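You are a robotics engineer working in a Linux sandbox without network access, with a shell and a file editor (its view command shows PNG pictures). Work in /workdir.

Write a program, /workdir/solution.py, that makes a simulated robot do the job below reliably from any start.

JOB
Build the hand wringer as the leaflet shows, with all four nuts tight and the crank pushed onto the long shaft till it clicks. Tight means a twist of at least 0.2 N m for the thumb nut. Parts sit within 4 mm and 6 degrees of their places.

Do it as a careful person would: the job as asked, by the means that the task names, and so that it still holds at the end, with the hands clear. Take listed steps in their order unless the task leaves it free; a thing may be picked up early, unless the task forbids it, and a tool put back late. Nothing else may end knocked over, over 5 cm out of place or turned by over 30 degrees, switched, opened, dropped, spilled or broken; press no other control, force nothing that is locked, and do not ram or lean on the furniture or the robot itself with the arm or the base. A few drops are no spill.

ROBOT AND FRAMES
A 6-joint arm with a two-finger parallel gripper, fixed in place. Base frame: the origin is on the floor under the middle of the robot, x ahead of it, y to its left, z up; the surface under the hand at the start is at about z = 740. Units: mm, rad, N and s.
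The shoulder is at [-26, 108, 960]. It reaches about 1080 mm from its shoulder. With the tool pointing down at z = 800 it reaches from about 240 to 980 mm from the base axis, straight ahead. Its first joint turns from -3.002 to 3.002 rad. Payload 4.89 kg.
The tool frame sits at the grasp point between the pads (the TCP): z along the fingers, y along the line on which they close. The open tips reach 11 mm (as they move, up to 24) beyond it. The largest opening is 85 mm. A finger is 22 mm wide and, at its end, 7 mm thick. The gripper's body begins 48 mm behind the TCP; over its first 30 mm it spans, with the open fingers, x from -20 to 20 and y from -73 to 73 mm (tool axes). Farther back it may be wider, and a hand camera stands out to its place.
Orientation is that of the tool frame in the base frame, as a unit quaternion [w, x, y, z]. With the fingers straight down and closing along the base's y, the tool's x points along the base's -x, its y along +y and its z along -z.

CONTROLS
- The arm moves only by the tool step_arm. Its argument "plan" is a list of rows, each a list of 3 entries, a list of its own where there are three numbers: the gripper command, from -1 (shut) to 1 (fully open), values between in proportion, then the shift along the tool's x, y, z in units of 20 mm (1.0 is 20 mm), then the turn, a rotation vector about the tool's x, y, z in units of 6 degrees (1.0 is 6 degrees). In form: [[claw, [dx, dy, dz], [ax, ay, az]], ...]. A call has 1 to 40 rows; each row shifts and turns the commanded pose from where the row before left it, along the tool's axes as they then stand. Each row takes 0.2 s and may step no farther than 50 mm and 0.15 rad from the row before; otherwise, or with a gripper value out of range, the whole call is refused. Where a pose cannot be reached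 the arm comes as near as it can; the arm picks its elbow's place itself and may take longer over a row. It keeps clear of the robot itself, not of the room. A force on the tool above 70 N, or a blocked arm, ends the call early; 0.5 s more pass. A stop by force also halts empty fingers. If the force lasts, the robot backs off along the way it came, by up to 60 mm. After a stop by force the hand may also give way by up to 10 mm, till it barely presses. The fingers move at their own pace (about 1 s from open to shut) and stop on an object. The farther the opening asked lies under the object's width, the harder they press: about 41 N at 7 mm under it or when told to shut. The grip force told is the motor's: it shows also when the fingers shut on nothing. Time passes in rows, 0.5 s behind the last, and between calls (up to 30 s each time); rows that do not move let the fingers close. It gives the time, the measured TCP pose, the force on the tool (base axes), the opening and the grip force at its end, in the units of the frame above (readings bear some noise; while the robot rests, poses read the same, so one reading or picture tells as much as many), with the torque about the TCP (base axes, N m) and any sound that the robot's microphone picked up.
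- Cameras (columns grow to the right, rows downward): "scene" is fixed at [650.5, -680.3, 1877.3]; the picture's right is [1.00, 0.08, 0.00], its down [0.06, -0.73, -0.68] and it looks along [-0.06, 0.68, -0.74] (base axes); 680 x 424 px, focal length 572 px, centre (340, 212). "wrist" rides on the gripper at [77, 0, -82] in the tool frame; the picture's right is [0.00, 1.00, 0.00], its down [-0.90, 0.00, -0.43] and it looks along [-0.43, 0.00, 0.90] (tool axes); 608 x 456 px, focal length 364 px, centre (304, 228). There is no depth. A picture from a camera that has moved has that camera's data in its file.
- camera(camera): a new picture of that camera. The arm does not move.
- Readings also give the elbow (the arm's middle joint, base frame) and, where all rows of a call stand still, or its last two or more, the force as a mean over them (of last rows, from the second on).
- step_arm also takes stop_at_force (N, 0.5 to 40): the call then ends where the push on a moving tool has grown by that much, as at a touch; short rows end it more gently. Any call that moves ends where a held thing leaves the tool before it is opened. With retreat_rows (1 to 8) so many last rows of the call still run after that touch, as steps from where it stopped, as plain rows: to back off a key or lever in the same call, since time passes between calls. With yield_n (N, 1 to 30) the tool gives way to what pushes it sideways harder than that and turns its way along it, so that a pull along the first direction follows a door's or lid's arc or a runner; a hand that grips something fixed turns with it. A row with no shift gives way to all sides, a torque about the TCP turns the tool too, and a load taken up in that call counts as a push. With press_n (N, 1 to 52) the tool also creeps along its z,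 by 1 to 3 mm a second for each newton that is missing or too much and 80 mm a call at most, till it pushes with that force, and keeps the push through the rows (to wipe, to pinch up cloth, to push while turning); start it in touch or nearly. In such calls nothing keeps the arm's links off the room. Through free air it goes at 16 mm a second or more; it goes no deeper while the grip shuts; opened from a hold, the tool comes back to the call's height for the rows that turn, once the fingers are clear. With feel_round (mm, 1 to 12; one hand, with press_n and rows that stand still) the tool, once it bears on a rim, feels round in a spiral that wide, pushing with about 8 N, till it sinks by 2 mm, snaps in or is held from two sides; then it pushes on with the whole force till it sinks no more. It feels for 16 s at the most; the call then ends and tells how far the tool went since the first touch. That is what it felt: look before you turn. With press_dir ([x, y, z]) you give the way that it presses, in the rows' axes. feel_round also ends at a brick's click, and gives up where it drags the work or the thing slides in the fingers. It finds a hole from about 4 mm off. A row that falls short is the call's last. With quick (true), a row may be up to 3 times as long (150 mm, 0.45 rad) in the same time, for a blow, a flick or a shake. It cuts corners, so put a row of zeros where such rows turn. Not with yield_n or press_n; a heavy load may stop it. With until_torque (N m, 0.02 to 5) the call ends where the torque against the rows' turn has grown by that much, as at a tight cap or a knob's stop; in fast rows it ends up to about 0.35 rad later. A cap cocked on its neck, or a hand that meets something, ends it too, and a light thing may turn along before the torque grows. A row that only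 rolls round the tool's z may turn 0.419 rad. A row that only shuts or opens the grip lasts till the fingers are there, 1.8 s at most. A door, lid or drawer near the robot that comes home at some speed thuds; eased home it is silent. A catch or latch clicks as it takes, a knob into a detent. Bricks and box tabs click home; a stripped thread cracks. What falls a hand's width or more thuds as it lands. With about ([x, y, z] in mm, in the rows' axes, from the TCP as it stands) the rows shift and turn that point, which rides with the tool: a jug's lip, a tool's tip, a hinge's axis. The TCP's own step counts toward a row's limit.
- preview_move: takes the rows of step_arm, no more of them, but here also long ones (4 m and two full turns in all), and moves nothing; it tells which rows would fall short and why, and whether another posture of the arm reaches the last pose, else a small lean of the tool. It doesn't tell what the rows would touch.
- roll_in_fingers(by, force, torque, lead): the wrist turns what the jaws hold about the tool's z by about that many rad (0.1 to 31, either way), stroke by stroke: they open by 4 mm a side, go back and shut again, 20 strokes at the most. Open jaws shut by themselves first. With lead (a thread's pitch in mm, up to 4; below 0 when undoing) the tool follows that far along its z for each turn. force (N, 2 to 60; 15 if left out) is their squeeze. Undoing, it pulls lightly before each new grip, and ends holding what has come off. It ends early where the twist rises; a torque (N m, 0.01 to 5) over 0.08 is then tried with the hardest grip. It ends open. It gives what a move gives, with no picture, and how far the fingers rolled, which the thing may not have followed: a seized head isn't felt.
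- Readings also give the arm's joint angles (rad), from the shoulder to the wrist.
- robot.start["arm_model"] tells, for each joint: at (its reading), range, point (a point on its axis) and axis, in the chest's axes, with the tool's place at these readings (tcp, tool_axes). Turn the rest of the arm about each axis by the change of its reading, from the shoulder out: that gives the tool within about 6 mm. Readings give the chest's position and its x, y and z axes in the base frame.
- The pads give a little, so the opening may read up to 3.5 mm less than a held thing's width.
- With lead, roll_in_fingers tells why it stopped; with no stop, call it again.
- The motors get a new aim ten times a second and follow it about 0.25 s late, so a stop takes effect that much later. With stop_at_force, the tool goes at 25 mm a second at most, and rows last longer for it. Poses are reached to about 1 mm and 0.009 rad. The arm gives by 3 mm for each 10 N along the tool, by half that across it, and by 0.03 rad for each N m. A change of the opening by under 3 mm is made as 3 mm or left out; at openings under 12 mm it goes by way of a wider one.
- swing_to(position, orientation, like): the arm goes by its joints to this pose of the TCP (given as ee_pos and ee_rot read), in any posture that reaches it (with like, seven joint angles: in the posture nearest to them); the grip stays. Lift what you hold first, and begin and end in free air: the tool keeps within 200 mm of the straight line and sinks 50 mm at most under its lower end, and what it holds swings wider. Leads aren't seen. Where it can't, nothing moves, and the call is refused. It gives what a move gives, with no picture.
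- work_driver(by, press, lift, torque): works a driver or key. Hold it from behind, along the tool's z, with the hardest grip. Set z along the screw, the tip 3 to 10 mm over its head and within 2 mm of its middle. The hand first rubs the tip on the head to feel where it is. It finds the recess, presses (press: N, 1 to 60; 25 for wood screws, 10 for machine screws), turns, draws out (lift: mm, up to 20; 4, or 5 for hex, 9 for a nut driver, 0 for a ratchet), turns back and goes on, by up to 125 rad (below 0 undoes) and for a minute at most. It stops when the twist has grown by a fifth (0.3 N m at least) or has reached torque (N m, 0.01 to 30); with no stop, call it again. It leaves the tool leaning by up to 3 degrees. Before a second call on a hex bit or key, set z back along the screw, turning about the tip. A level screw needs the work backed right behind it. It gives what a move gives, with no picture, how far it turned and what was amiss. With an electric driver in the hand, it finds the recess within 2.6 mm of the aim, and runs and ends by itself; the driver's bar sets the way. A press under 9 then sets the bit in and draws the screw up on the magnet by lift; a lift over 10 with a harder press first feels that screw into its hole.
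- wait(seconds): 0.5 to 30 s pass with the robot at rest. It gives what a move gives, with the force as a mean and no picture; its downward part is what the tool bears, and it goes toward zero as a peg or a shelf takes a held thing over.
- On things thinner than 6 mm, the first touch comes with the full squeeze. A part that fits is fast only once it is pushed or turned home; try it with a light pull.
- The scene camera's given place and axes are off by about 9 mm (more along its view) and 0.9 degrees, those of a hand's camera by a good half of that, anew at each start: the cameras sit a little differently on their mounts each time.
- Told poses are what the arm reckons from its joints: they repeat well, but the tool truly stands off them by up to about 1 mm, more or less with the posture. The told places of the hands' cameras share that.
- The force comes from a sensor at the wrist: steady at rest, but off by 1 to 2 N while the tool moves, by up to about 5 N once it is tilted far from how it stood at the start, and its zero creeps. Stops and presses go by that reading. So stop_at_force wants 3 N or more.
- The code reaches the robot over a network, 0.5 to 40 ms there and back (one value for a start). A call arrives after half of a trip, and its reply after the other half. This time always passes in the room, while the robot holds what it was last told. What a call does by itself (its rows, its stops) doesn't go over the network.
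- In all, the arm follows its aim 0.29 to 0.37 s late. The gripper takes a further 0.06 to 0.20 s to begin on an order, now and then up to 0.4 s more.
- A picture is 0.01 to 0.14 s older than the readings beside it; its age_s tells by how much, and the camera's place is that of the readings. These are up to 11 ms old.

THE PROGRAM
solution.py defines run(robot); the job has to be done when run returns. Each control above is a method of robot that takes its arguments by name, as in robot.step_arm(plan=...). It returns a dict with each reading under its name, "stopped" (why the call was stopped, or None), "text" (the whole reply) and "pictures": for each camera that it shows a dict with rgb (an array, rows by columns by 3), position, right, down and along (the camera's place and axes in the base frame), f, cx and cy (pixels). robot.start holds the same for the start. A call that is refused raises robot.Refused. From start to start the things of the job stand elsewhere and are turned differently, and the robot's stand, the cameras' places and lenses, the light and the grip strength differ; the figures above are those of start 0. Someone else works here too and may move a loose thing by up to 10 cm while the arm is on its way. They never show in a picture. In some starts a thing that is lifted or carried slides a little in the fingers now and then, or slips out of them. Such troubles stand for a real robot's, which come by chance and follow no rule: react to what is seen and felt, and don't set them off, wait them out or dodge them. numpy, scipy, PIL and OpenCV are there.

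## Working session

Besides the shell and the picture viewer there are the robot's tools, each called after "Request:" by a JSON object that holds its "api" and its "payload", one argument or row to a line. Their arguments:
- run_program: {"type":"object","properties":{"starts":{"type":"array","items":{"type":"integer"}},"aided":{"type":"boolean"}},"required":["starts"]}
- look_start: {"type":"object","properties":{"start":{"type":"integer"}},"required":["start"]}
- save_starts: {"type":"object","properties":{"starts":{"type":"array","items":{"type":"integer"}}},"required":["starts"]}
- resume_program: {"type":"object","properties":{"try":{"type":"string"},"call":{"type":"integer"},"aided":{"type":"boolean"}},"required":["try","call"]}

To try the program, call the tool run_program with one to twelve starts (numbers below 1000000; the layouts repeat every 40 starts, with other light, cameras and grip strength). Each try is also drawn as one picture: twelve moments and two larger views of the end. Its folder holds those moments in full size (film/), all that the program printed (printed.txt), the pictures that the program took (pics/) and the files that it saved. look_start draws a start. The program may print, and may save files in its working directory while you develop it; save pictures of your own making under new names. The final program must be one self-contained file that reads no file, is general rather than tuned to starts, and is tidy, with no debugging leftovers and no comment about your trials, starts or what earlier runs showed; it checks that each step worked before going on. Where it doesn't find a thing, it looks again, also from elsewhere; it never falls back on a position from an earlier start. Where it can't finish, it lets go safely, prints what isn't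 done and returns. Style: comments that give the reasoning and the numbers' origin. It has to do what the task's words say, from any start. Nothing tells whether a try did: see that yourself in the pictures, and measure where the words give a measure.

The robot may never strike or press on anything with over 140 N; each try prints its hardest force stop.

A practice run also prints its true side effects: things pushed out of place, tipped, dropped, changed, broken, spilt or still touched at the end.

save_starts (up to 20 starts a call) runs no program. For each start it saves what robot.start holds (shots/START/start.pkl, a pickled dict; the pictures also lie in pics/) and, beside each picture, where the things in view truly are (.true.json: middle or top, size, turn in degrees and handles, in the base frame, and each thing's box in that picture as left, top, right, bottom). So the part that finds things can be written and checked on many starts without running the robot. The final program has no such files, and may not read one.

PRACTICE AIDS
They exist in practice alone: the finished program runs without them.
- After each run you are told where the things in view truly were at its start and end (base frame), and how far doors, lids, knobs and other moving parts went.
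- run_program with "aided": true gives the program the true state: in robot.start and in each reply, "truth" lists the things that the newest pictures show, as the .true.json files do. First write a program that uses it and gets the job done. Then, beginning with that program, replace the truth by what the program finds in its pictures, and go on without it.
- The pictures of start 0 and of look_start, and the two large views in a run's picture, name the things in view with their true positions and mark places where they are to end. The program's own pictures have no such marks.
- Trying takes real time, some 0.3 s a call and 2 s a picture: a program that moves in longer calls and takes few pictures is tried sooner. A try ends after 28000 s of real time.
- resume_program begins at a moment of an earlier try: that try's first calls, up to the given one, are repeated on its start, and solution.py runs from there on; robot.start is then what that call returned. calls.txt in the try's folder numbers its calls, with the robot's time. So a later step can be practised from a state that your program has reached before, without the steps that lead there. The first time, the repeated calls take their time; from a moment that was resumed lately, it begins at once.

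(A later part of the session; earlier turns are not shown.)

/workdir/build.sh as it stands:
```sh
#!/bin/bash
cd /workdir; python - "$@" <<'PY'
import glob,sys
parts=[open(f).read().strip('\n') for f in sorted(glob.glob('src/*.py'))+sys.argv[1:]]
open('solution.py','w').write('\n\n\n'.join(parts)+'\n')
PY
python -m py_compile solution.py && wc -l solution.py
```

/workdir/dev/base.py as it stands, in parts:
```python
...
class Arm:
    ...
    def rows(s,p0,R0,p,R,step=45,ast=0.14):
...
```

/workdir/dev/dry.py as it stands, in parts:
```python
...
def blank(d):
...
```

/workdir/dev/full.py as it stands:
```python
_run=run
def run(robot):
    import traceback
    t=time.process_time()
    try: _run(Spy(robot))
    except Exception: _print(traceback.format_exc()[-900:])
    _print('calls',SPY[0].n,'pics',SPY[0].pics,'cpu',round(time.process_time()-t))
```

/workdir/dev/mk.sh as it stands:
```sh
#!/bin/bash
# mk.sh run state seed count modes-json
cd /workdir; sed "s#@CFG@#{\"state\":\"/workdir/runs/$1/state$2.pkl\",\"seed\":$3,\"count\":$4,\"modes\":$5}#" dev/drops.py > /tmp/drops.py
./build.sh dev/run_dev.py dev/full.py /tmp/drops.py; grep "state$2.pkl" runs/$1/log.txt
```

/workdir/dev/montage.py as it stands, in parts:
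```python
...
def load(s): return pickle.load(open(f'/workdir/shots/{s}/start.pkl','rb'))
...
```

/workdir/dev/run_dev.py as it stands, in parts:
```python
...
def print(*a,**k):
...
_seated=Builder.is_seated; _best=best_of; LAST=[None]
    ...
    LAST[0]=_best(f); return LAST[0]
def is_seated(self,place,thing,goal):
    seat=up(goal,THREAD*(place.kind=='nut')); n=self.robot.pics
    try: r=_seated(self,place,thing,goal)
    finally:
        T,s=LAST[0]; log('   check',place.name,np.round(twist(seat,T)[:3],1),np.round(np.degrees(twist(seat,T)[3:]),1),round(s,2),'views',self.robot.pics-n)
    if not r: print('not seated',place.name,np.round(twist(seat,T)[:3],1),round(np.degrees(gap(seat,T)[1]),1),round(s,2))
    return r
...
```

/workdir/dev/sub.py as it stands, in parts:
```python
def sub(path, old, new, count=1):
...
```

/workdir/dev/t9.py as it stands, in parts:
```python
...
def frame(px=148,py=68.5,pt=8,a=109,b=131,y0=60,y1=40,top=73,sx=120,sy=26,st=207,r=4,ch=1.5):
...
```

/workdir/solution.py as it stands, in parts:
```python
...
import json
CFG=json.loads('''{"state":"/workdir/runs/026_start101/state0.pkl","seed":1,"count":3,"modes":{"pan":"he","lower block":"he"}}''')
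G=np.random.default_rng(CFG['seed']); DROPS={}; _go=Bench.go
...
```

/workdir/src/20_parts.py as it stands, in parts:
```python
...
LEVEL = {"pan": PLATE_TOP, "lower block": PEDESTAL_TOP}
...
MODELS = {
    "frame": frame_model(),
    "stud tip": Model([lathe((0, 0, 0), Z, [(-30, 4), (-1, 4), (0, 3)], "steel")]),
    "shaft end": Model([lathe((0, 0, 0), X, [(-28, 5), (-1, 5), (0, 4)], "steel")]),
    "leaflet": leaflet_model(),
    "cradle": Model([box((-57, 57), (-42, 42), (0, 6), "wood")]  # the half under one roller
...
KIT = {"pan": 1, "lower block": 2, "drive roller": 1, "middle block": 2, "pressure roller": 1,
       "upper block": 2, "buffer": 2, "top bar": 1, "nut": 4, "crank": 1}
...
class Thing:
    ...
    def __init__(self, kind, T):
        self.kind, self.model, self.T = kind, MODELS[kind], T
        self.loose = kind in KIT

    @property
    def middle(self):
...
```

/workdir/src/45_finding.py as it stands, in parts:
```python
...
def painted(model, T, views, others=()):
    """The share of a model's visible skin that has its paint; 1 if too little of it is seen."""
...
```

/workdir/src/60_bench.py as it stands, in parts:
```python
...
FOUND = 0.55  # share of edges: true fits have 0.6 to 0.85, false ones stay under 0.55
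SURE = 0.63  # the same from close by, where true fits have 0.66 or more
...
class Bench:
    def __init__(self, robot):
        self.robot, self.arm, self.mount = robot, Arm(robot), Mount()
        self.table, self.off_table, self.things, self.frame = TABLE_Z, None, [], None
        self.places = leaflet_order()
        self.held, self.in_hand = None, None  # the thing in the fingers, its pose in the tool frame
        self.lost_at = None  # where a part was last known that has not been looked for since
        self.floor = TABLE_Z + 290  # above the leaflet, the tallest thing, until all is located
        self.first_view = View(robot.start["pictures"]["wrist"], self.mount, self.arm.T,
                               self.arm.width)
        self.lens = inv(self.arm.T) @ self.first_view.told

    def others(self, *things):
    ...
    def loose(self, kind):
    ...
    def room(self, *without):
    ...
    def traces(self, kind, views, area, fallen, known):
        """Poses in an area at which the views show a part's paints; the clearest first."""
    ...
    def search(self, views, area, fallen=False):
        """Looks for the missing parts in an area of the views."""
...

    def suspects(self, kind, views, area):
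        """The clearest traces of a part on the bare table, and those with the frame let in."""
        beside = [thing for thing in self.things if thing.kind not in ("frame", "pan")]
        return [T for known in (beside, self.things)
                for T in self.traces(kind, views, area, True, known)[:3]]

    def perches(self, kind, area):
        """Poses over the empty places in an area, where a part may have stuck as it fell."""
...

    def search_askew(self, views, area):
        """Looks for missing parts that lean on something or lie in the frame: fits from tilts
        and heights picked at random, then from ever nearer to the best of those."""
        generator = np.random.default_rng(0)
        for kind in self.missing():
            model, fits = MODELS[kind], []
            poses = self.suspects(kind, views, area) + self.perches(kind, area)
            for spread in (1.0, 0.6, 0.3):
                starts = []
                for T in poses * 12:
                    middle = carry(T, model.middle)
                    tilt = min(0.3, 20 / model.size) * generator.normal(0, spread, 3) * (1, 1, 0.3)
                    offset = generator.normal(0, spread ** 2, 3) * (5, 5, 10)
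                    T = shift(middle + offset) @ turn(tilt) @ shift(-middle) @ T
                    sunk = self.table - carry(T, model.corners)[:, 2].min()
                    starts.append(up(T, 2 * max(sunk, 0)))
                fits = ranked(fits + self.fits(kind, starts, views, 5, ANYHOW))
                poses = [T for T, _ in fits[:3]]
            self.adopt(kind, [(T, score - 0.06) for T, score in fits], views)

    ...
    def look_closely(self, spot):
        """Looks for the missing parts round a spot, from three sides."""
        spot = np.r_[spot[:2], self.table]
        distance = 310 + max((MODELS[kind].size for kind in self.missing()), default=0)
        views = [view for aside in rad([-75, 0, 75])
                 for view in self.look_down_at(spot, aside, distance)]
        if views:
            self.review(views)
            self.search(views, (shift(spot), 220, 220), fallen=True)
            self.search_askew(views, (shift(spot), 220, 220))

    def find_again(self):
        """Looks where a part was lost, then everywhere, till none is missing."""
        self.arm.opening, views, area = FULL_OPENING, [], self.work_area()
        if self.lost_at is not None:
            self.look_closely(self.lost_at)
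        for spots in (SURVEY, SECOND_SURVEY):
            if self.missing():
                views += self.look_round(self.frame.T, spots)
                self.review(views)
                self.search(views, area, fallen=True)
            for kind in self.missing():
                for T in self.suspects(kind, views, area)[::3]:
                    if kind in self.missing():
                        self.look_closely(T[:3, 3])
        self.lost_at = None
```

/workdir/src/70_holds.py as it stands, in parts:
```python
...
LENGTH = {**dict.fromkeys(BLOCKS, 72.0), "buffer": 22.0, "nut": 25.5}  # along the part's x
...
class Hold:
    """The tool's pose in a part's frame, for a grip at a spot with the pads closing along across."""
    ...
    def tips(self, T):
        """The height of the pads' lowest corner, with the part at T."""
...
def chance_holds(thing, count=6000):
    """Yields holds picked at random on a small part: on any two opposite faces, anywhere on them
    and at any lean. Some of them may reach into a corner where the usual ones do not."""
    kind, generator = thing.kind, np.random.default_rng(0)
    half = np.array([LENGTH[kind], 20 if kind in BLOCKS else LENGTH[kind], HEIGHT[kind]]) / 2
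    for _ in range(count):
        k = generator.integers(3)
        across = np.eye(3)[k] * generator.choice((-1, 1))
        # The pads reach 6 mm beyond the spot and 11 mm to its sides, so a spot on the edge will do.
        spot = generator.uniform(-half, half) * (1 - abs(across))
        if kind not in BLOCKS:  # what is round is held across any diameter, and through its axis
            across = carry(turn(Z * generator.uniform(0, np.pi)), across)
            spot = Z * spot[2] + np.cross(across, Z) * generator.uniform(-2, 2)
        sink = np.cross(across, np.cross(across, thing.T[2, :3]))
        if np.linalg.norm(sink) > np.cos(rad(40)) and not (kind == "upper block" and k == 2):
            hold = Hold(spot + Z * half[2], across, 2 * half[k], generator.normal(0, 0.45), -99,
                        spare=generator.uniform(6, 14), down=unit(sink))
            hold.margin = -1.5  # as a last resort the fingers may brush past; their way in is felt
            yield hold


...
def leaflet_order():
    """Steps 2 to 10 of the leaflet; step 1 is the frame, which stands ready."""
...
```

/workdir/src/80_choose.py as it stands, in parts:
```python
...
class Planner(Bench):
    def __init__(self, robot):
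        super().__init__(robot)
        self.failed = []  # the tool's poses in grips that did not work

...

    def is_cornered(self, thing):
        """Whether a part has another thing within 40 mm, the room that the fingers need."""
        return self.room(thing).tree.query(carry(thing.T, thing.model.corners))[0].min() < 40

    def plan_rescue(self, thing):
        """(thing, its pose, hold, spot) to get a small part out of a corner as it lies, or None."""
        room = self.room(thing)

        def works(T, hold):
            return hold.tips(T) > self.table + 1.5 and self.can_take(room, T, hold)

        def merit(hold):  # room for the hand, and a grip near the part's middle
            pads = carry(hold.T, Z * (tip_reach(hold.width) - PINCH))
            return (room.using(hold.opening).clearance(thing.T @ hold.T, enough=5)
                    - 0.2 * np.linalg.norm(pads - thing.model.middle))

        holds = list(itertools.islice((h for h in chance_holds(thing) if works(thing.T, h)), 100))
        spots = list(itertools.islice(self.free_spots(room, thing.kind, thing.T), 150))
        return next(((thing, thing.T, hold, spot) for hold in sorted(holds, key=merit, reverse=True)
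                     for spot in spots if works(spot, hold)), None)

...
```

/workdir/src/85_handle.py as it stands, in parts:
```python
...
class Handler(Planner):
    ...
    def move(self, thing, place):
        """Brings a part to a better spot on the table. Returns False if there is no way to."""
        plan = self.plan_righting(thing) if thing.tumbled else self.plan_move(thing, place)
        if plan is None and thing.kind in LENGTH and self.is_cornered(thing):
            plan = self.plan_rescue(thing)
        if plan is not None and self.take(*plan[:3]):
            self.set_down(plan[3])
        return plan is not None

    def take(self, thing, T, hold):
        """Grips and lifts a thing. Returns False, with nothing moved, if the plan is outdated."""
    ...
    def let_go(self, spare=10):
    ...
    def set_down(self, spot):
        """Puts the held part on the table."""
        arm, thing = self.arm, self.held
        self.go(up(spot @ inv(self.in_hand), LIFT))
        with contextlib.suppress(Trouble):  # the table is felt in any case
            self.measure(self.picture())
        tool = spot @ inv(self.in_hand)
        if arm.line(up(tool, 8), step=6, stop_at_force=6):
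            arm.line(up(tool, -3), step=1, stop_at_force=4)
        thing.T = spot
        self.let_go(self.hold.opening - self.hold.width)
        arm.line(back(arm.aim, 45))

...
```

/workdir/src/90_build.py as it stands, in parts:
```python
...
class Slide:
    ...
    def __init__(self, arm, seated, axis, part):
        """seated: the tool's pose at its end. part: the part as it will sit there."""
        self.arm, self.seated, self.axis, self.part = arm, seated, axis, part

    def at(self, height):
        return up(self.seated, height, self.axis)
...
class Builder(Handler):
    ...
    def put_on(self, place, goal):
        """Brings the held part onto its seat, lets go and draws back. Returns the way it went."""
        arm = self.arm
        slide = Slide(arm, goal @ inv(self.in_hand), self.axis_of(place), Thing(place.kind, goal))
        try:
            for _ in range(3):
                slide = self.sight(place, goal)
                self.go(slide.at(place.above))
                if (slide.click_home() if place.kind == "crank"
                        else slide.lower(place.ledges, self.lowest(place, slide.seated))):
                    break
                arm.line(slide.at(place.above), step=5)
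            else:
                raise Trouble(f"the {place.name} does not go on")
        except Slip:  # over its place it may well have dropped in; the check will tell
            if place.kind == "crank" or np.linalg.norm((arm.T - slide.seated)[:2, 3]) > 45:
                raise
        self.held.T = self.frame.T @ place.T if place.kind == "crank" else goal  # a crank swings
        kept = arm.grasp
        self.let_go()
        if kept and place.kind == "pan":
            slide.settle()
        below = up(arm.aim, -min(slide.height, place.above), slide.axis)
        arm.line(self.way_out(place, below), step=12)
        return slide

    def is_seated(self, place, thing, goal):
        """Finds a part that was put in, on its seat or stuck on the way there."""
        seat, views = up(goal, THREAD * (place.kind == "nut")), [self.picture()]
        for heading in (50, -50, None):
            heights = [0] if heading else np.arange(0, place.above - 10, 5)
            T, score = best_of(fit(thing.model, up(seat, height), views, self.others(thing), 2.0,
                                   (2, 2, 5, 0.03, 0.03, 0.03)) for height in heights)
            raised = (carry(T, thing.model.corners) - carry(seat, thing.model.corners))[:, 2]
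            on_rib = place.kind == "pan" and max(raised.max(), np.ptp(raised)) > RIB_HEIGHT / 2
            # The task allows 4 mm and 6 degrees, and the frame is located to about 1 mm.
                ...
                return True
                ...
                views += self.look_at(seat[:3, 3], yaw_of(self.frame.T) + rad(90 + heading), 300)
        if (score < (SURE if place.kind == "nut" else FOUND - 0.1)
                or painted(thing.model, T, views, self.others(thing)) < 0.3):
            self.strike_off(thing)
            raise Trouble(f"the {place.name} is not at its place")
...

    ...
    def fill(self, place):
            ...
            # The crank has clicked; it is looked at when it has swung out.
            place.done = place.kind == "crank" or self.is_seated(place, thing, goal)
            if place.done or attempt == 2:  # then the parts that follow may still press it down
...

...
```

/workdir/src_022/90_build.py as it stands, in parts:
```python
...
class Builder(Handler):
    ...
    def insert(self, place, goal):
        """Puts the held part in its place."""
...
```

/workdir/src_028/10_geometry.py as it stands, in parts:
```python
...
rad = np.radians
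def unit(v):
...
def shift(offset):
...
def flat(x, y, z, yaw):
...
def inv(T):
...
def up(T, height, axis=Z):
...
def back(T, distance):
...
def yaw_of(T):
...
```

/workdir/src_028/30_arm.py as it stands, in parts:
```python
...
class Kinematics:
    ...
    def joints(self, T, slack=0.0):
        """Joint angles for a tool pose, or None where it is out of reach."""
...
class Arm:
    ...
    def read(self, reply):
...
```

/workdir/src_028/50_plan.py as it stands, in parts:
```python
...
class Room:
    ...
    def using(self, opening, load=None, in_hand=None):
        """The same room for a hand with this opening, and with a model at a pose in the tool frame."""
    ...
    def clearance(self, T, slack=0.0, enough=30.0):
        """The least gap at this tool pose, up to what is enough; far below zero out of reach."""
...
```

```bash
cd /workdir/dev && export OMP_NUM_THREADS=1 OPENBLAS_NUM_THREADS=1 && (V=1 python dry.py ../runs/026_start101/state0.pkl ../layouts/t{0,2,4,6,8,10}.pkl > /tmp/a.txt & V=1 python dry.py ../layouts/t{1,3,5,7,9,11,12}.pkl > /tmp/b.txt; wait); cat /tmp/a.txt /tmp/b.txt | cut -c1-520
```

```text
026_start101 ok ['pan:-24°', 'MOVE lower block', 'buffer:-12°']  rows 6061 cpu 58 NOLOW(3s) 28/14:90e317 NOLOW(1s) 30/14:90e314 29/13:90e202(2s) 30/14:90e299 27/14:90e261 38/15:90e266(2s) 26/15:130e270(3s) 19/15:90e192 26/15:130e223(2s) 22/14:90e286 27/15:130e298 NOLOW(2s) 20/14:90e255 19/14:90e232 NOLOW(2s) 25/0:0e271
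../layouts/t0.pkl ok []  rows 5816 cpu 39 41/10:130e204(3s) 38/13:50e352 22/14:90e317 30/13:90e202(4s) 40/13:50e352 14/14:90e394 32/15:130e405(2s) 28/14:90e317 40/15:90e296 NOLOW(4s) 22/14:50e350 22/15:130e377 NOLOW(3s) 11/14:90e324 20/14:90e307 30/15:130e294(1s) 25/0:0e271
../layouts/t2.pkl ok []  rows 5854 cpu 41 34/8:90e327(1s) 38/13:50e352 21/14:90e316 32/13:90e202(4s) 34/14:90e316 32/15:130e368(4s) 28/15:130e405(2s) 30/14:90e316 19/15:130e325 34/15:130e314(4s) 24/14:90e314 25/15:130e376 34/14:90e410 7/14:90e324 6/16:90e431 19/15:130e203(2s) 21/0:0e271
../layouts/t4.pkl ok []  rows 5979 cpu 51 34/9:90e424(3s) 28/14:90e318 18/14:90e316 30/13:90e202(4s) 32/14:90e316 NOLOW(4s) 34/15:130e415(4s) 46/15:130e416 34/14:90e318 36/15:130e314(3s) 17/13:50e351 29/15:130e192(2s) NOLOW(3s) 22/14:90e358 7/13:50e366 NOLOW(2s) 24/0:0e299 9/0:0e299
../layouts/t6.pkl ok ['top bar:6°']  rows 5760 cpu 47 31/7:50e384(1s) 24/13:50e353 19/14:90e316 30/13:90e202(4s) 22/14:90e316 24/14:90e318 28/14:130e405(2s) 46/15:130e447(4s) 18/14:90e358 36/13:50e351 20/13:50e351 NOLOW(4s) NOLOW(4s) 17/13:50e258 17/14:90e295 NOLOW(2s) 27/0:0e271
../layouts/t8.pkl ok ['pan:0°']  rows 5798 cpu 36 34/10:130e204(2s) 28/14:50e352 20/14:90e317 26/14:90e202 33/16:170e197(2s) 19/16:90e374 26/16:170e128(4s) 40/14:50e352 22/15:130e225 30/15:130e315(1s) 28/15:130e261 23/18:250e285(1s) 34/16:170e346(1s) 18/14:90e289 9/18:130e203 21/15:130e202 26/0:0e271
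../layouts/t10.pkl ok ['pan:-30°', 'MOVE pan']  rows 6013 cpu 42 26/0:0e140 37/10:90e244(2s) 22/14:90e317 20/14:90e317 30/14:90e202(2s) 23/17:130e197(1s) 28/15:130e268 32/14:90e195(2s) 32/14:90e317 20/15:130e276 29/16:130e224(1s) 32/14:90e316 27/16:170e164(1s) 34/16:170e280 28/15:90e324 20/14:90e307 NOLOW(2s) 19/0:0e271
../layouts/t1.pkl ok []  rows 5941 cpu 46 41/11:170e67(4s) 21/14:90e318 24/14:90e316 30/13:90e202(3s) 17/14:90e381 30/15:130e318(4s) 32/14:130e405(2s) 27/15:130e425 17/13:50e353 38/15:130e366(1s) 32/14:90e316 29/15:130e192(2s) 36/14:90e380 24/15:130e295 14/13:50e366 24/15:130e203(2s) 26/0:0e300 9/0:0e300
../layouts/t3.pkl ok ['pan:18°']  rows 5816 cpu 34 35/3:0e237 19/14:90e318 21/14:50e353 31/13:90e202(3s) NOLOW(1s) 34/15:130e268(2s) 38/15:90e375(2s) 32/15:130e316(3s) 21/15:90e191 30/14:90e315 30/14:90e316 26/16:130e376 36/16:170e345(2s) 18/15:90e324 20/14:90e307 40/14:90e221 26/0:0e271
../layouts/t5.pkl ok ['MOVE middle block', 'MOVE upper block']  rows 5975 cpu 45 23/9:130e464(2s) 24/14:90e316 21/14:90e316 31/13:90e202(3s) 30/14:90e351(1s) 25/0:0e358 NOLOW(3s) 32/14:130e405(2s) NOLOW(4s) 15/0:0e209 17/17:130e325 32/14:90e314(1s) 22/13:50e352 28/15:130e376 40/14:90e425(1s) 22/13:50e258 14/14:90e295 36/14:90e186(2s) 19/2:0e285
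../layouts/t7.pkl ok []  rows 5853 cpu 35 32/2:0e237 26/14:90e318 24/14:90e316 29/13:90e202(3s) 22/14:90e316 28/14:90e318 32/16:130e406(3s) 32/14:90e316 27/17:90e358 24/16:130e224(3s) 13/13:50e350 25/19:130e376 24/18:170e190(2s) 22/15:130e295 26/13:50e366 17/15:130e203 21/0:0e271
../layouts/t9.pkl ok []  rows 5779 cpu 39 40/9:130e107(2s) 24/14:90e317 32/14:90e317 30/13:90e202(3s) 30/14:90e351(1s) 32/14:90e317 32/16:130e405(2s) 15/16:90e400 22/15:130e275 28/15:130e223(2s) 24/13:50e352 26/16:130e377 24/17:170e189(3s) 18/14:90e324 22/14:90e307 NOLOW(2s) 26/0:0e271
../layouts/t11.pkl ok []  rows 5736 cpu 46 33/11:170e407(3s) 22/14:90e316 22/14:90e316 36/14:130e415(3s) NOLOW(4s) 36/17:130e368(3s) 34/13:90e375(1s) 26/15:130e316(3s) 22/13:50e353 NOLOW(4s) 12/15:90e377 26/15:130e376 NOLOW(3s) 17/13:50e258 24/14:90e295 26/14:90e199(1s) 26/0:0e271
../layouts/t12.pkl ok ['upper block:-12°', 'MOVE upper block', 'buffer:-30°', 'MOVE buffer']  rows 6067 cpu 48 31/13:170e407(2s) 24/14:90e317 24/14:90e317 30/13:90e202(3s) 36/15:130e317(2s) 30/14:90e317 28/16:130e405(2s) 30/15:130e267(4s) NOLOW(2s) 20/15:90e192 28/15:130e223(4s) 28/0:0e286 22/14:50e350 25/16:130e377 24/17:170e189(3s) 17/14:90e324 17/14:90e307 27/15:130e202(2s) 21/0:0e271
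```

```bash
cd /workdir && dev/mk.sh 026_start109 6 2 6 '{"pressure roller":"le","upper block":"e","buffer":"h","top bar":"lhe"}'
```

```text
2655 solution.py
STATE state6.pkl after call 163
```

Request:
{"api": "resume_program", "payload": {
  "try": "026_start109",
  "call": 163
}}

```text
start 109: the program ran to its end; ended at 651 s after 100 calls; force stops 0; side effects: none; picture: runs/030_start109/film.png
truly, at the start (base frame, mm): lower bearing block middle [421.0, 493.0, 749.0], turned 93.0 degrees; middle bearing block middle [711.0, 380.0, 762.0], turned 124.0 degrees; upper bearing block middle [673.0, 246.0, 754.0], turned -126.0 degrees; rubber buffer middle [689.0, 306.0, 750.0], turned 51.0 degrees; lower bearing block middle [579.0, 510.0, 749.0], turned 16.0 degrees; middle bearing block middle [825.0, 325.0, 762.0], turned -47.0 degrees; upper bearing block middle [865.0, 553.0, 754.0], turned 2.0 degrees; rubber buffer middle [628.0, 314.0, 750.0], turned -80.0 degrees; drive roller middle [448.0, 705.0, 768.0], turned -45.0 degrees; pressure roller middle [400.0, 772.0, 768.0], turned -45.0 degrees; top bar middle [534.0, 645.0, 746.0], turned 37.0 degrees; drip pan middle [1019.0, 382.0, 753.0], turned 101.0 degrees; thumb nut middle [792.0, 137.0, 748.0], turned 101.0 degrees; thumb nut middle [749.0, 251.0, 748.0], turned 2.0 degrees; thumb nut middle [856.0, 125.0, 748.0], turned -46.0 degrees; thumb nut middle [952.0, 133.0, 748.0], turned -26.0 degrees
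truly, at the end (base frame, mm): lower bearing block middle [647.0, 605.0, 824.0], turned 134.0 degrees; middle bearing block middle [647.0, 605.0, 855.0], turned 135.0 degrees; upper bearing block middle [808.0, 683.0, 750.0], turned 85.0 degrees; rubber buffer middle [689.0, 306.0, 750.0], turned 51.0 degrees; lower bearing block middle [817.0, 435.0, 824.0], turned -45.0 degrees; middle bearing block middle [817.0, 436.0, 855.0], turned 135.0 degrees; upper bearing block middle [646.0, 604.0, 892.0], turned -45.0 degrees; rubber buffer middle [628.0, 314.0, 750.0], turned -80.0 degrees; drive roller middle [741.0, 511.0, 832.0], turned 45.0 degrees; pressure roller middle [733.0, 520.0, 877.0], turned -135.0 degrees; top bar middle [534.0, 645.0, 746.0], turned 37.0 degrees; drip pan middle [731.0, 520.0, 761.0], turned -46.0 degrees; thumb nut middle [792.0, 137.0, 748.0], turned 101.0 degrees; thumb nut middle [749.0, 251.0, 748.0], turned 2.0 degrees; thumb nut middle [856.0, 125.0, 748.0], turned -46.0 degrees; thumb nut middle [952.0, 133.0, 748.0], turned -26.0 degrees
[171] DROP pressure roller [ -56. -122.   58.]
[171] Trying again, since it was dropped.
[178] looked for ['pressure roller'] pics 102 104 found [('upper block', [21.0, -172.0, 0.0], 0), ('pressure roller', [-64.0, -123.0, 23.0], 10)] missing []
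[188] DROP pressure roller [ -0.  -0. 230.]
[192] FILLED pressure roller True
[203] DROP upper block [-120.   22.  243.]
[211] Trying again, since the left upper block is not at its place.
[217] looked for ['upper block'] pics 113 115 found [('upper block', [-70.0, 180.0, 10.0], 90)] missing []
[238] FILLED left upper block True
[238] Trying again, since no hold on the upper block is in reach.
[244] looked for ['upper block'] pics 119 121 found [('upper block', [-70.0, 181.0, 10.0], 90)] missing []
[244] Trying again, since no hold on the upper block is in reach.
[250] looked for ['upper block'] pics 122 124 found [('upper block', [-70.0, 181.0, 10.0], 90)] missing []
[250] Trying again, since no hold on the upper block is in reach.
[256] looked for ['upper block'] pics 125 127 found [('upper block', [-70.0, 181.0, 10.0], 90)] missing []
[256] Trying again, since no hold on the upper block is in reach.
[262] looked for ['upper block'] pics 128 130 found [('upper block', [-70.0, 181.0, 10.0], 90)] missing []
[262] STOP no hold on the upper block is in reach
```

```bash
cd /workdir && python - <<'E'
import sys; sys.path.insert(0,'dev')
from sub import sub
sub('src/70_holds.py','''        if np.linalg.norm(sink) > np.cos(rad(40)) and not (kind == "upper block" and k == 2):
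            hold = Hold(spot + Z * half[2], across, 2 * half[k], generator.normal(0, 0.45), -99,
                        spare=generator.uniform(6, 14), down=unit(sink))
            hold.margin = -1.5  # as a last resort the fingers may brush past; their way in is felt
            yield hold
''','''        if np.linalg.norm(sink) < np.cos(rad(40)):
            continue
        hold = Hold(spot + Z * half[2], across, 2 * half[k], generator.normal(0, 0.5), -99,
                    spare=generator.uniform(6, 14), down=unit(sink))
        hold.margin = -1.5  # as a last resort the fingers may brush past; their way in is felt
        on_pin = kind == "upper block" and k == 2 and abs(inv(hold.T)[0] @ (0, 0, 0, 1)) < 17
        if not on_pin:
            yield hold
''')
sub('src/70_holds.py','abs(inv(hold.T)[0] @ (0, 0, 0, 1)) < 17','abs(inv(hold.T)[0, 3]) < 17')
s=open('src/80_choose.py').read()
a=s.index('    def is_cornered('); b=s.index('    def plan_rescue(')
s=s[:a]+s[b:]
s=s.replace("to get a small part out of a corner as it lies, or None.","to bring a small part to a free spot as it lies, in any\n        hold at all; or None.")
open('src/80_choose.py','w').write(s)
sub('src/85_handle.py','''        if plan is None and thing.kind in LENGTH and self.is_cornered(thing):
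            plan = self.plan_rescue(thing)
        if plan is not None and self.take(*plan[:3]):
            self.set_down(plan[3])
''','''        if plan is None and thing.kind in LENGTH and not thing.laid:
            plan = self.plan_rescue(thing)
        if plan is not None and self.take(*plan[:3]):
            self.set_down(plan[3])
''')
sub('src/85_handle.py','''        thing.T = spot
''','''        thing.T, thing.laid = spot, True
''')
sub('src/20_parts.py','''        self.loose = kind in KIT
''','''        self.loose = kind in KIT
        self.laid = False  # whether the hand has put it on a free spot
''')
E
cd dev && export OMP_NUM_THREADS=1 OPENBLAS_NUM_THREADS=1 && python - <<'E'
from dry import *
d=pickle.load(open('../runs/030_start109/state8.pkl','rb')); b=blank(d)
th=b.loose('upper block')[0]; print(th.T, b.arm.kinematics.base)
t=time.process_time(); p=b.plan_rescue(th); print(p and (p[2].across,np.degrees(p[2].lean),p[2].T[:3,3],(inv(b.frame.T)@p[3])[:3,3]),time.process_time()-t)
E
```

```text
[[  1.     0.    -0.09 809.36]
 [ -0.09   0.    -1.   696.93]
 [ -0.     1.     0.   749.91]
 [  0.     0.     0.     1.  ]] [ 60.1  -0.2 959.9]
None 2.894132783
```

```bash
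cd /workdir/dev && export OMP_NUM_THREADS=1 OPENBLAS_NUM_THREADS=1 && python - <<'E'
from dry import *
d=pickle.load(open('../runs/030_start109/state8.pkl','rb')); b=blank(d)
th=b.loose('upper block')[0]; room=b.room(th); K=b.arm.kinematics
for t in b.things:
    if not t.loose: print(t.kind,np.round((inv(b.frame.T)@t.T)[:3,3]),round(np.degrees(yaw_of(inv(b.frame.T)@t.T))))
import collections
c=collections.Counter(); rows=[]
for h in chance_holds(th):
    g=th.T@h.T
    if h.tips(th.T)<b.table+1.5: c['tips']+=1
    elif K.joints(g) is None: c['reach']+=1
    else:
        c['in reach']+=1; o=room.using(h.opening)
        rows.append((o.clearance(g),np.degrees(h.lean),h.across,o.clearance(back(g,75)),room.using(h.width).clearance(up(g,35))))
print(c); rows.sort(key=lambda r:-r[0])
for r in rows[:10]: print(*[np.round(x,1) for x in r])
E
```

```text
lower block [-120.    0.   75.] 90
lower block [120.   0.  75.] 90
middle block [-120.    0.   93.] 90
middle block [120.   0.  93.] -90
frame [0. 0. 0.] 0
drive roller [ 0.  0. 93.] 0
pan [0. 0. 8.] 180
cradle [-332.  -56.    0.] -90
cradle [-413.  -56.    0.] -90
leaflet [-197.  222.    0.] 4
upper block [-120.    0.  137.] 90
pressure roller [  0.   0. 137.] 180
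Counter({'tips': 1556, 'reach': 1294, 'in reach': 83})
-17.2 -38.9 [-1. -0. -0.] -9.2 -15.1
-18.3 39.7 [1. 0. 0.] 6.9 -14.7
-19.8 37.6 [1. 0. 0.] 10.4 -19.5
-20.6 42.0 [1. 0. 0.] 3.2 -7.4
-20.7 40.4 [1. 0. 0.] 12.0 -20.7
-20.7 37.3 [1. 0. 0.] 10.9 -20.3
-21.4 40.7 [1. 0. 0.] 4.4 -10.2
-21.4 -37.2 [-1. -0. -0.] -3.3 -21.2
-21.8 -40.7 [-1. -0. -0.] -9.5 -15.6
-22.0 40.7 [1. 0. 0.] 13.1 -22.0
```

View /workdir/runs/030_start109/film.png

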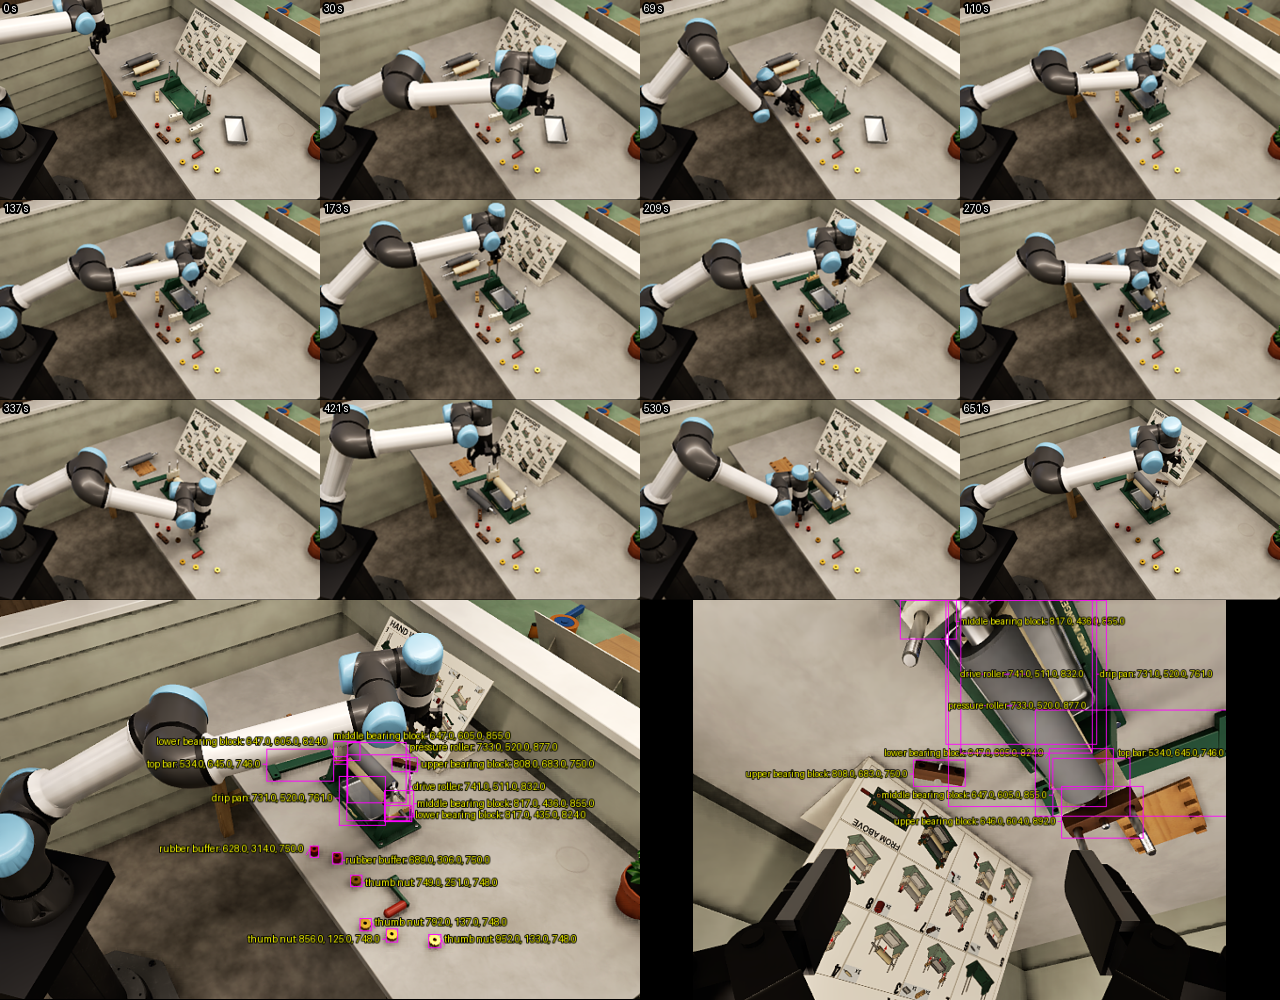

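```bash
cd /workdir && dev/mk.sh 026_start116 11 3 1 '{"top bar":"lhe"}'
```

```text
2656 solution.py
STATE state11.pkl after call 273
```

Request:
{"api": "resume_program", "payload": {
  "try": "026_start116",
  "call": 273
}}

```text
start 116: the program ran to its end; ended at 868 s after 93 calls; force stops 0; side effects: none; picture: runs/031_start116/film.png
truly, at the start (base frame, mm): lower bearing block middle [376.0, 514.0, 749.0], turned 40.0 degrees; middle bearing block middle [592.0, 282.0, 762.0], turned -40.0 degrees; upper bearing block middle [482.0, 405.0, 754.0], turned 128.0 degrees; rubber buffer middle [814.0, 311.0, 750.0], turned -22.0 degrees; lower bearing block middle [496.0, 500.0, 749.0], turned -29.0 degrees; middle bearing block middle [580.0, 436.0, 762.0], turned -79.0 degrees; upper bearing block middle [660.0, 258.0, 754.0], turned -48.0 degrees; rubber buffer middle [733.0, 563.0, 750.0], turned -128.0 degrees; drive roller middle [402.0, 720.0, 768.0], turned -48.0 degrees; pressure roller middle [358.0, 789.0, 768.0], turned -48.0 degrees; top bar middle [492.0, 648.0, 746.0], turned 47.0 degrees; drip pan middle [940.0, 544.0, 753.0], turned -80.0 degrees; thumb nut middle [843.0, 403.0, 748.0], turned 78.0 degrees; thumb nut middle [752.0, 222.0, 748.0], turned -133.0 degrees; thumb nut middle [718.0, 310.0, 748.0], turned -112.0 degrees; thumb nut middle [759.0, 79.0, 748.0], turned 130.0 degrees
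truly, at the end (base frame, mm): lower bearing block middle [746.0, 434.0, 824.0], turned -46.0 degrees; middle bearing block middle [746.0, 434.0, 855.0], turned -45.0 degrees; upper bearing block middle [575.0, 604.0, 892.0], turned 136.0 degrees; lower bearing block middle [576.0, 604.0, 824.0], turned -45.0 degrees; middle bearing block middle [576.0, 604.0, 855.0], turned -45.0 degrees; upper bearing block middle [746.0, 434.0, 892.0], turned -45.0 degrees; rubber buffer middle [745.0, 433.0, 905.0], turned 3.0 degrees; drive roller middle [670.0, 511.0, 832.0], turned 45.0 degrees; pressure roller middle [662.0, 518.0, 876.0], turned -135.0 degrees; top bar middle [635.0, 547.0, 915.0], turned -45.0 degrees; drip pan middle [661.0, 520.0, 761.0], turned -45.0 degrees; thumb nut middle [752.0, 222.0, 748.0], turned -133.0 degrees; thumb nut middle [718.0, 310.0, 748.0], turned -112.0 degrees; thumb nut middle [759.0, 79.0, 748.0], turned 130.0 degrees; wringer crank middle [857.0, 236.0, 751.0], turned -35.0 degrees
[278] Trying again, since the fingers did not get hold of the top bar.
[284] looked for ['top bar'] pics 102 104 found [('top bar', [-249.0, 61.0, 0.0], 0)] missing []
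[292] DROP top bar [-290.    4.   36.]
[292] Trying again, since it was dropped.
[299] looked for ['top bar'] pics 106 108 found [('top bar', [-289.0, 24.0, 14.0], 6)] missing []
[308] DROP top bar [-130.  -92.  148.]
[308] Trying again, since it was dropped.
[315] looked for ['top bar'] pics 110 112 found [('top bar', [-130.0, -88.0, 4.0], 2)] missing []
[325] DROP top bar [-39.   0. 257.]
[333] not seated top bar [-0.4 -0.4 -4.7] 1.6 0.54
[354] not seated top bar [-1.   0.3 -2.9] 1.6 0.54
[365] not seated top bar [-1.7  1.2 -2.5] 1.4 0.55
[365] FILLED top bar False
```

```bash
cd /workdir && cat runs/02[3-9]*/log.txt runs/03*/log.txt | grep "   check" | python -c "
import sys,re,collections
d=collections.defaultdict(list)
for l in sys.stdin:
    m=re.match(r'\s+check (?:left |right |back |front )*(.*?) \[.*\] ([\d.]+) views (\d)',l)
    d[m[1]].append((float(m[2]),int(m[3])))
for k,v in d.items(): v.sort(); print(k,len(v),v[:9],'median',v[len(v)//2])
"; grep -h "not seated" runs/02[3-9]*/printed.txt | cut -c1-100
```

```text
drip pan 24 [(0.66, 2), (0.77, 1), (0.78, 1), (0.79, 1), (0.79, 1), (0.79, 3), (0.8, 1), (0.8, 1), (0.8, 1)] median (0.8, 1)
lower block 42 [(0.48, 3), (0.49, 3), (0.8, 1), (0.8, 2), (0.81, 1), (0.81, 1), (0.81, 2), (0.82, 1), (0.82, 1)] median (0.84, 1)
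drive roller 17 [(0.73, 2), (0.75, 1), (0.75, 1), (0.75, 2), (0.77, 1), (0.77, 1), (0.78, 1), (0.78, 1), (0.78, 1)] median (0.78, 1)
middle block 30 [(0.76, 2), (0.78, 2), (0.78, 2), (0.8, 1), (0.81, 1), (0.81, 1), (0.81, 2), (0.82, 1), (0.82, 1)] median (0.83, 1)
pressure roller 14 [(0.74, 1), (0.74, 1), (0.76, 1), (0.76, 1), (0.77, 1), (0.78, 1), (0.78, 1), (0.81, 1), (0.82, 1)] median (0.81, 1)
upper block 28 [(0.54, 3), (0.79, 2), (0.8, 1), (0.8, 1), (0.8, 1), (0.8, 1), (0.8, 1), (0.81, 1), (0.81, 1)] median (0.82, 1)
buffer 26 [(0.76, 1), (0.76, 2), (0.77, 1), (0.77, 1), (0.78, 1), (0.78, 1), (0.78, 1), (0.78, 1), (0.78, 1)] median (0.79, 2)
top bar 16 [(0.54, 3), (0.54, 3), (0.55, 3), (0.7, 1), (0.7, 1), (0.72, 1), (0.72, 1), (0.75, 1), (0.76, 1)] median (0.76, 1)
nut 48 [(0.53, 3), (0.56, 3), (0.56, 3), (0.75, 1), (0.77, 1), (0.78, 1), (0.78, 1), (0.78, 1), (0.78, 1)] median (0.81, 1)
[39] not seated drip pan [ 1.1 -2.1  5.9] 3.6 0.8
[587] not seated front left nut [-0.1  0.5 -1.5] 1.2 0.53
```

```bash
cd /workdir && python - <<'E'
import sys; sys.path.insert(0,'dev')
from sub import sub
sub('src/90_build.py','''        self.arm, self.seated, self.axis, self.part = arm, seated, axis, part
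''','''        self.arm, self.seated, self.axis, self.part = arm, seated, axis, part
        self.guided = False  # whether the fingers held the part all the way
''')
sub('src/90_build.py','''        kept = arm.grasp
        self.let_go()
        if kept and place.kind == "pan":''','''        slide.guided = arm.grasp is not None
        self.let_go()
        if slide.guided and place.kind == "pan":''')
sub('src/90_build.py','''        if (score < (SURE if place.kind == "nut" else FOUND - 0.1)
                or painted(thing.model, T, views, self.others(thing)) < 0.3):
''','''        # An empty place scores up to 0.56, which will do only for a part that was felt to go in.
        if score < (FOUND - 0.1 if guided and place.kind != "nut" else SURE):
''')
sub('src/90_build.py','def is_seated(self, place, thing, goal):','def is_seated(self, place, thing, goal, guided):')
sub('src/90_build.py','self.is_seated(place, thing, goal)','self.is_seated(place, thing, goal, slide.guided)')
sub('dev/run_dev.py','def is_seated(self,place,thing,goal):','def is_seated(self,place,thing,goal,guided):')
sub('dev/run_dev.py','_seated(self,place,thing,goal)\n','_seated(self,place,thing,goal,guided)\n')
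s=open('src/60_bench.py').read()
a=s.index('    def suspects('); b=s.index('    def search_askew(')
s=s[:a]+'''    def suspects(self, kind, views, area, count):
        """The clearest traces of a part: on the bare table, in the frame, and up on the stack."""
        level = LEVEL[kind] + MODELS[kind].corners[:, 2].min()
        beside = [thing for thing in self.things if thing.kind not in ("frame", "pan")]
        alike = [thing for thing in self.things if thing.kind == kind]
        return [T for where, known in ((area, self.things), (area, beside),
                                       ((up(self.frame.T, level), 140, 50), alike))
                for T in self.traces(kind, views, where, True, known)[:count]]

'''+s[b:]
s=s.replace('''            model, fits = MODELS[kind], []
            poses = self.suspects(kind, views, area) + self.perches(kind, area)
''','''            model, poses, fits = MODELS[kind], self.suspects(kind, views, area, 3), []
''')
s=s.replace('''        self.places = leaflet_order()
''','')
s=s.replace('''        spot = np.r_[spot[:2], self.table]
        distance =''','''        area = flat(*spot[:2], self.table, 0), 220, 220
        distance =''')
s=s.replace('''            self.search(views, (shift(spot), 220, 220), fallen=True)
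            self.search_askew(views, (shift(spot), 220, 220))''','''            self.search(views, area, fallen=True)
            self.search_askew(views, area)''')
s=s.replace('''self.look_closely(self.lost_at)''','''self.look_closely(np.r_[self.lost_at[:2], self.table])''')
s=s.replace('''self.suspects(kind, views, area)[::3]''','''self.suspects(kind, views, area, 1)''')
open('src/60_bench.py','w').write(s)
sub('src/80_choose.py','''        self.failed = []''','''        self.places = leaflet_order()
        self.failed = []''')
E
dev/mk.sh 026_start116 11 3 1 '{"top bar":"lhe"}'
```

```text
2652 solution.py
STATE state11.pkl after call 273
```

Request:
{"api": "resume_program", "payload": {
  "try": "026_start116",
  "call": 273
}}

```text
start 116: the program ran to its end; ended at 866 s after 89 calls; force stops 0; side effects: none; picture: runs/032_start116/film.png
truly, at the start (base frame, mm): lower bearing block middle [376.0, 514.0, 749.0], turned 40.0 degrees; middle bearing block middle [592.0, 282.0, 762.0], turned -40.0 degrees; upper bearing block middle [482.0, 405.0, 754.0], turned 128.0 degrees; rubber buffer middle [814.0, 311.0, 750.0], turned -22.0 degrees; lower bearing block middle [496.0, 500.0, 749.0], turned -29.0 degrees; middle bearing block middle [580.0, 436.0, 762.0], turned -79.0 degrees; upper bearing block middle [660.0, 258.0, 754.0], turned -48.0 degrees; rubber buffer middle [733.0, 563.0, 750.0], turned -128.0 degrees; drive roller middle [402.0, 720.0, 768.0], turned -48.0 degrees; pressure roller middle [358.0, 789.0, 768.0], turned -48.0 degrees; top bar middle [492.0, 648.0, 746.0], turned 47.0 degrees; drip pan middle [940.0, 544.0, 753.0], turned -80.0 degrees; thumb nut middle [843.0, 403.0, 748.0], turned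 78.0 degrees; thumb nut middle [752.0, 222.0, 748.0], turned -133.0 degrees; thumb nut middle [718.0, 310.0, 748.0], turned -112.0 degrees; thumb nut middle [759.0, 79.0, 748.0], turned 130.0 degrees
truly, at the end (base frame, mm): lower bearing block middle [746.0, 434.0, 824.0], turned -46.0 degrees; middle bearing block middle [746.0, 434.0, 855.0], turned -45.0 degrees; upper bearing block middle [576.0, 604.0, 892.0], turned 135.0 degrees; lower bearing block middle [576.0, 604.0, 824.0], turned -45.0 degrees; middle bearing block middle [576.0, 604.0, 855.0], turned -45.0 degrees; upper bearing block middle [746.0, 434.0, 892.0], turned -45.0 degrees; drive roller middle [670.0, 511.0, 832.0], turned 45.0 degrees; pressure roller middle [662.0, 518.0, 876.0], turned -135.0 degrees; top bar middle [661.0, 521.0, 921.0], turned -45.0 degrees; drip pan middle [661.0, 520.0, 761.0], turned -45.0 degrees; thumb nut middle [843.0, 403.0, 748.0], turned 78.0 degrees; thumb nut middle [752.0, 222.0, 748.0], turned -133.0 degrees; thumb nut middle [718.0, 310.0, 748.0], turned -112.0 degrees; thumb nut middle [759.0, 79.0, 748.0], turned 130.0 degrees; wringer crank middle [857.0, 236.0, 751.0], turned -35.0 degrees
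[278] Trying again, since the fingers did not get hold of the top bar.
[284] looked for ['top bar'] pics 102 104 found [('top bar', [-249.0, 61.0, 0.0], 0)] missing []
[292] DROP top bar [-291.    5.   36.]
[292] Trying again, since it was dropped.
[299] looked for ['top bar'] pics 106 108 found [('top bar', [-288.0, 27.0, 14.0], 6)] missing []
[308] DROP top bar [-130.  -92.  148.]
[308] Trying again, since it was dropped.
[315] looked for ['top bar'] pics 110 112 found [('top bar', [-132.0, -89.0, 4.0], 2)] missing []
[325] DROP top bar [-38.  -0. 258.]
[333] Trying again, since the top bar is not at its place.
[339] looked for ['top bar'] pics 118 120 found [('top bar', [-36.0, -1.0, 168.0], 5)] missing []
[361] FILLED top bar True
```

```bash
cd /workdir && dev/mk.sh 026_start116 12 4 4 '{"nut":"e"}' && sed -i 's/"modes":/"run_down":1,"modes":/' solution.py
```

```text
2652 solution.py
STATE state12.pkl after call 304
```

Request:
{"api": "resume_program", "payload": {
  "try": "026_start116",
  "call": 304
}}

```text
start 116: the program ran to its end; ended at 1215 s after 185 calls; force stops 0; side effects: none; picture: runs/033_start116/film.png
truly, at the start (base frame, mm): lower bearing block middle [376.0, 514.0, 749.0], turned 40.0 degrees; middle bearing block middle [592.0, 282.0, 762.0], turned -40.0 degrees; upper bearing block middle [482.0, 405.0, 754.0], turned 128.0 degrees; rubber buffer middle [814.0, 311.0, 750.0], turned -22.0 degrees; lower bearing block middle [496.0, 500.0, 749.0], turned -29.0 degrees; middle bearing block middle [580.0, 436.0, 762.0], turned -79.0 degrees; upper bearing block middle [660.0, 258.0, 754.0], turned -48.0 degrees; rubber buffer middle [733.0, 563.0, 750.0], turned -128.0 degrees; drive roller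 middle [402.0, 720.0, 768.0], turned -48.0 degrees; pressure roller middle [358.0, 789.0, 768.0], turned -48.0 degrees; top bar middle [492.0, 648.0, 746.0], turned 47.0 degrees; drip pan middle [940.0, 544.0, 753.0], turned -80.0 degrees; thumb nut middle [843.0, 403.0, 748.0], turned 78.0 degrees; thumb nut middle [752.0, 222.0, 748.0], turned -133.0 degrees; thumb nut middle [718.0, 310.0, 748.0], turned -112.0 degrees; thumb nut middle [759.0, 79.0, 748.0], turned 130.0 degrees
truly, at the end (base frame, mm): lower bearing block middle [746.0, 434.0, 824.0], turned -46.0 degrees; middle bearing block middle [746.0, 434.0, 855.0], turned -45.0 degrees; upper bearing block middle [576.0, 604.0, 892.0], turned 136.0 degrees; lower bearing block middle [576.0, 604.0, 824.0], turned -45.0 degrees; middle bearing block middle [576.0, 604.0, 855.0], turned -45.0 degrees; upper bearing block middle [746.0, 434.0, 892.0], turned -45.0 degrees; drive roller middle [670.0, 511.0, 832.0], turned 45.0 degrees; pressure roller middle [662.0, 518.0, 876.0], turned -135.0 degrees; top bar middle [661.0, 520.0, 921.0], turned -45.0 degrees; drip pan middle [661.0, 520.0, 761.0], turned -45.0 degrees; thumb nut middle [728.0, 416.0, 935.0], turned -19.0 degrees; thumb nut middle [595.0, 623.0, 936.0], turned 131.0 degrees; thumb nut middle [680.0, 798.0, 748.0], turned -141.0 degrees; thumb nut middle [764.0, 453.0, 935.0], turned -18.0 degrees; wringer crank middle [857.0, 236.0, 751.0], turned -35.0 degrees; leaflet middle [730.0, 929.0, 873.0], turned -47.0 degrees
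[314] DROP nut [-120.   26.  224.]
[322] Trying again, since the back left nut is not at its place.
[328] looked for ['nut'] pics 106 108 found [('nut', [-183.0, 209.0, 0.0], 0)] missing []
[346] FILLED back left nut True
[386] DROP nut [120. -26. 224.]
[390] FILLED front right nut True
[430] DROP nut [120.  26. 224.]
[434] FILLED back right nut True
[464] Trying again, since no hold on the nut is in reach.
[470] looked for ['nut'] pics 118 120 found [('nut', [-183.0, 209.0, 0.0], 0)] missing []
[470] Trying again, since no hold on the nut is in reach.
[476] looked for ['nut'] pics 121 123 found [('nut', [-183.0, 210.0, 0.0], 0)] missing []
[476] Trying again, since no hold on the nut is in reach.
[482] looked for ['nut'] pics 124 126 found [('nut', [-183.0, 209.0, 0.0], 0)] missing []
[482] Trying again, since no hold on the nut is in reach.
[488] looked for ['nut'] pics 127 129 found [('nut', [-183.0, 209.0, 0.0], 0)] missing []
[488] STOP no hold on the nut is in reach
```

```bash
cd /workdir && dev/mk.sh 026_start116 16 5 1 '{"crank":"lle"}'
```

```text
2652 solution.py
STATE state16.pkl after call 758
```

Request:
{"api": "resume_program", "payload": {
  "try": "026_start116",
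  "call": 758
}}

```text
start 116: the program ran to its end; ended at 2973 s after 309 calls; force stops 0; side effects: none; picture: runs/034_start116/film.png
truly, at the start (base frame, mm): lower bearing block middle [376.0, 514.0, 749.0], turned 40.0 degrees; middle bearing block middle [592.0, 282.0, 762.0], turned -40.0 degrees; upper bearing block middle [482.0, 405.0, 754.0], turned 128.0 degrees; rubber buffer middle [814.0, 311.0, 750.0], turned -22.0 degrees; lower bearing block middle [496.0, 500.0, 749.0], turned -29.0 degrees; middle bearing block middle [580.0, 436.0, 762.0], turned -79.0 degrees; upper bearing block middle [660.0, 258.0, 754.0], turned -48.0 degrees; rubber buffer middle [733.0, 563.0, 750.0], turned -128.0 degrees; drive roller middle [402.0, 720.0, 768.0], turned -48.0 degrees; pressure roller middle [358.0, 789.0, 768.0], turned -48.0 degrees; top bar middle [492.0, 648.0, 746.0], turned 47.0 degrees; drip pan middle [940.0, 544.0, 753.0], turned -80.0 degrees; thumb nut middle [843.0, 403.0, 748.0], turned 78.0 degrees; thumb nut middle [752.0, 222.0, 748.0], turned -133.0 degrees; thumb nut middle [718.0, 310.0, 748.0], turned -112.0 degrees; thumb nut middle [759.0, 79.0, 748.0], turned 130.0 degrees
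truly, at the end (base frame, mm): lower bearing block middle [746.0, 435.0, 824.0], turned -46.0 degrees; middle bearing block middle [746.0, 435.0, 855.0], turned -45.0 degrees; upper bearing block middle [576.0, 605.0, 892.0], turned 136.0 degrees; lower bearing block middle [576.0, 605.0, 824.0], turned -45.0 degrees; middle bearing block middle [576.0, 604.0, 855.0], turned -45.0 degrees; upper bearing block middle [746.0, 435.0, 891.0], turned -45.0 degrees; rubber buffer middle [746.0, 434.0, 904.0], turned 3.0 degrees; drive roller middle [670.0, 511.0, 832.0], turned 45.0 degrees; pressure roller middle [662.0, 519.0, 876.0], turned -135.0 degrees; top bar middle [662.0, 520.0, 921.0], turned -45.0 degrees; drip pan middle [661.0, 520.0, 761.0], turned -45.0 degrees; thumb nut middle [764.0, 453.0, 934.0], turned -14.0 degrees; thumb nut middle [728.0, 416.0, 934.0], turned 154.0 degrees; thumb nut middle [595.0, 623.0, 935.0], turned -111.0 degrees; thumb nut middle [558.0, 586.0, 935.0], turned 134.0 degrees; wringer crank middle [814.0, 369.0, 784.0], turned -155.0 degrees
[766] DROP crank [190.  -1.  53.]
[766] Trying again, since it was dropped.
[773] looked for ['crank'] pics 102 104 found [('crank', [257.0, -20.0, 11.0], 90)] missing []
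[780] set down crank [ 277. -172.]
[796] DROP crank [188.  -1. 108.]
[796] Trying again, since it was dropped.
[804] looked for ['crank'] pics 108 110 found [('crank', [214.0, 105.0, 11.0], 90)] missing []
[814] DROP crank [187.  -1. 100.]
[814] Trying again, since it was dropped.
[856] looked for ['crank'] pics 113 132 found [('crank', [176.0, 21.0, 75.0], 7)] missing []
[856] Trying again, since no hold on the crank is in reach.
[932] looked for ['crank'] pics 133 170 found [] missing ['crank']
[932] Trying again, since the crank is not found.
[996] looked for ['crank'] pics 171 202 found [] missing ['crank']
[996] Trying again, since the crank is not found.
[1066] looked for ['crank'] pics 203 237 found [] missing ['crank']
[1066] STOP the crank is not found
```

```bash
cd /workdir && rm -rf src_035 && cp -r src src_035 && ./build.sh dev/run_dev.py dev/full.py
```

```text
2600 solution.py
```

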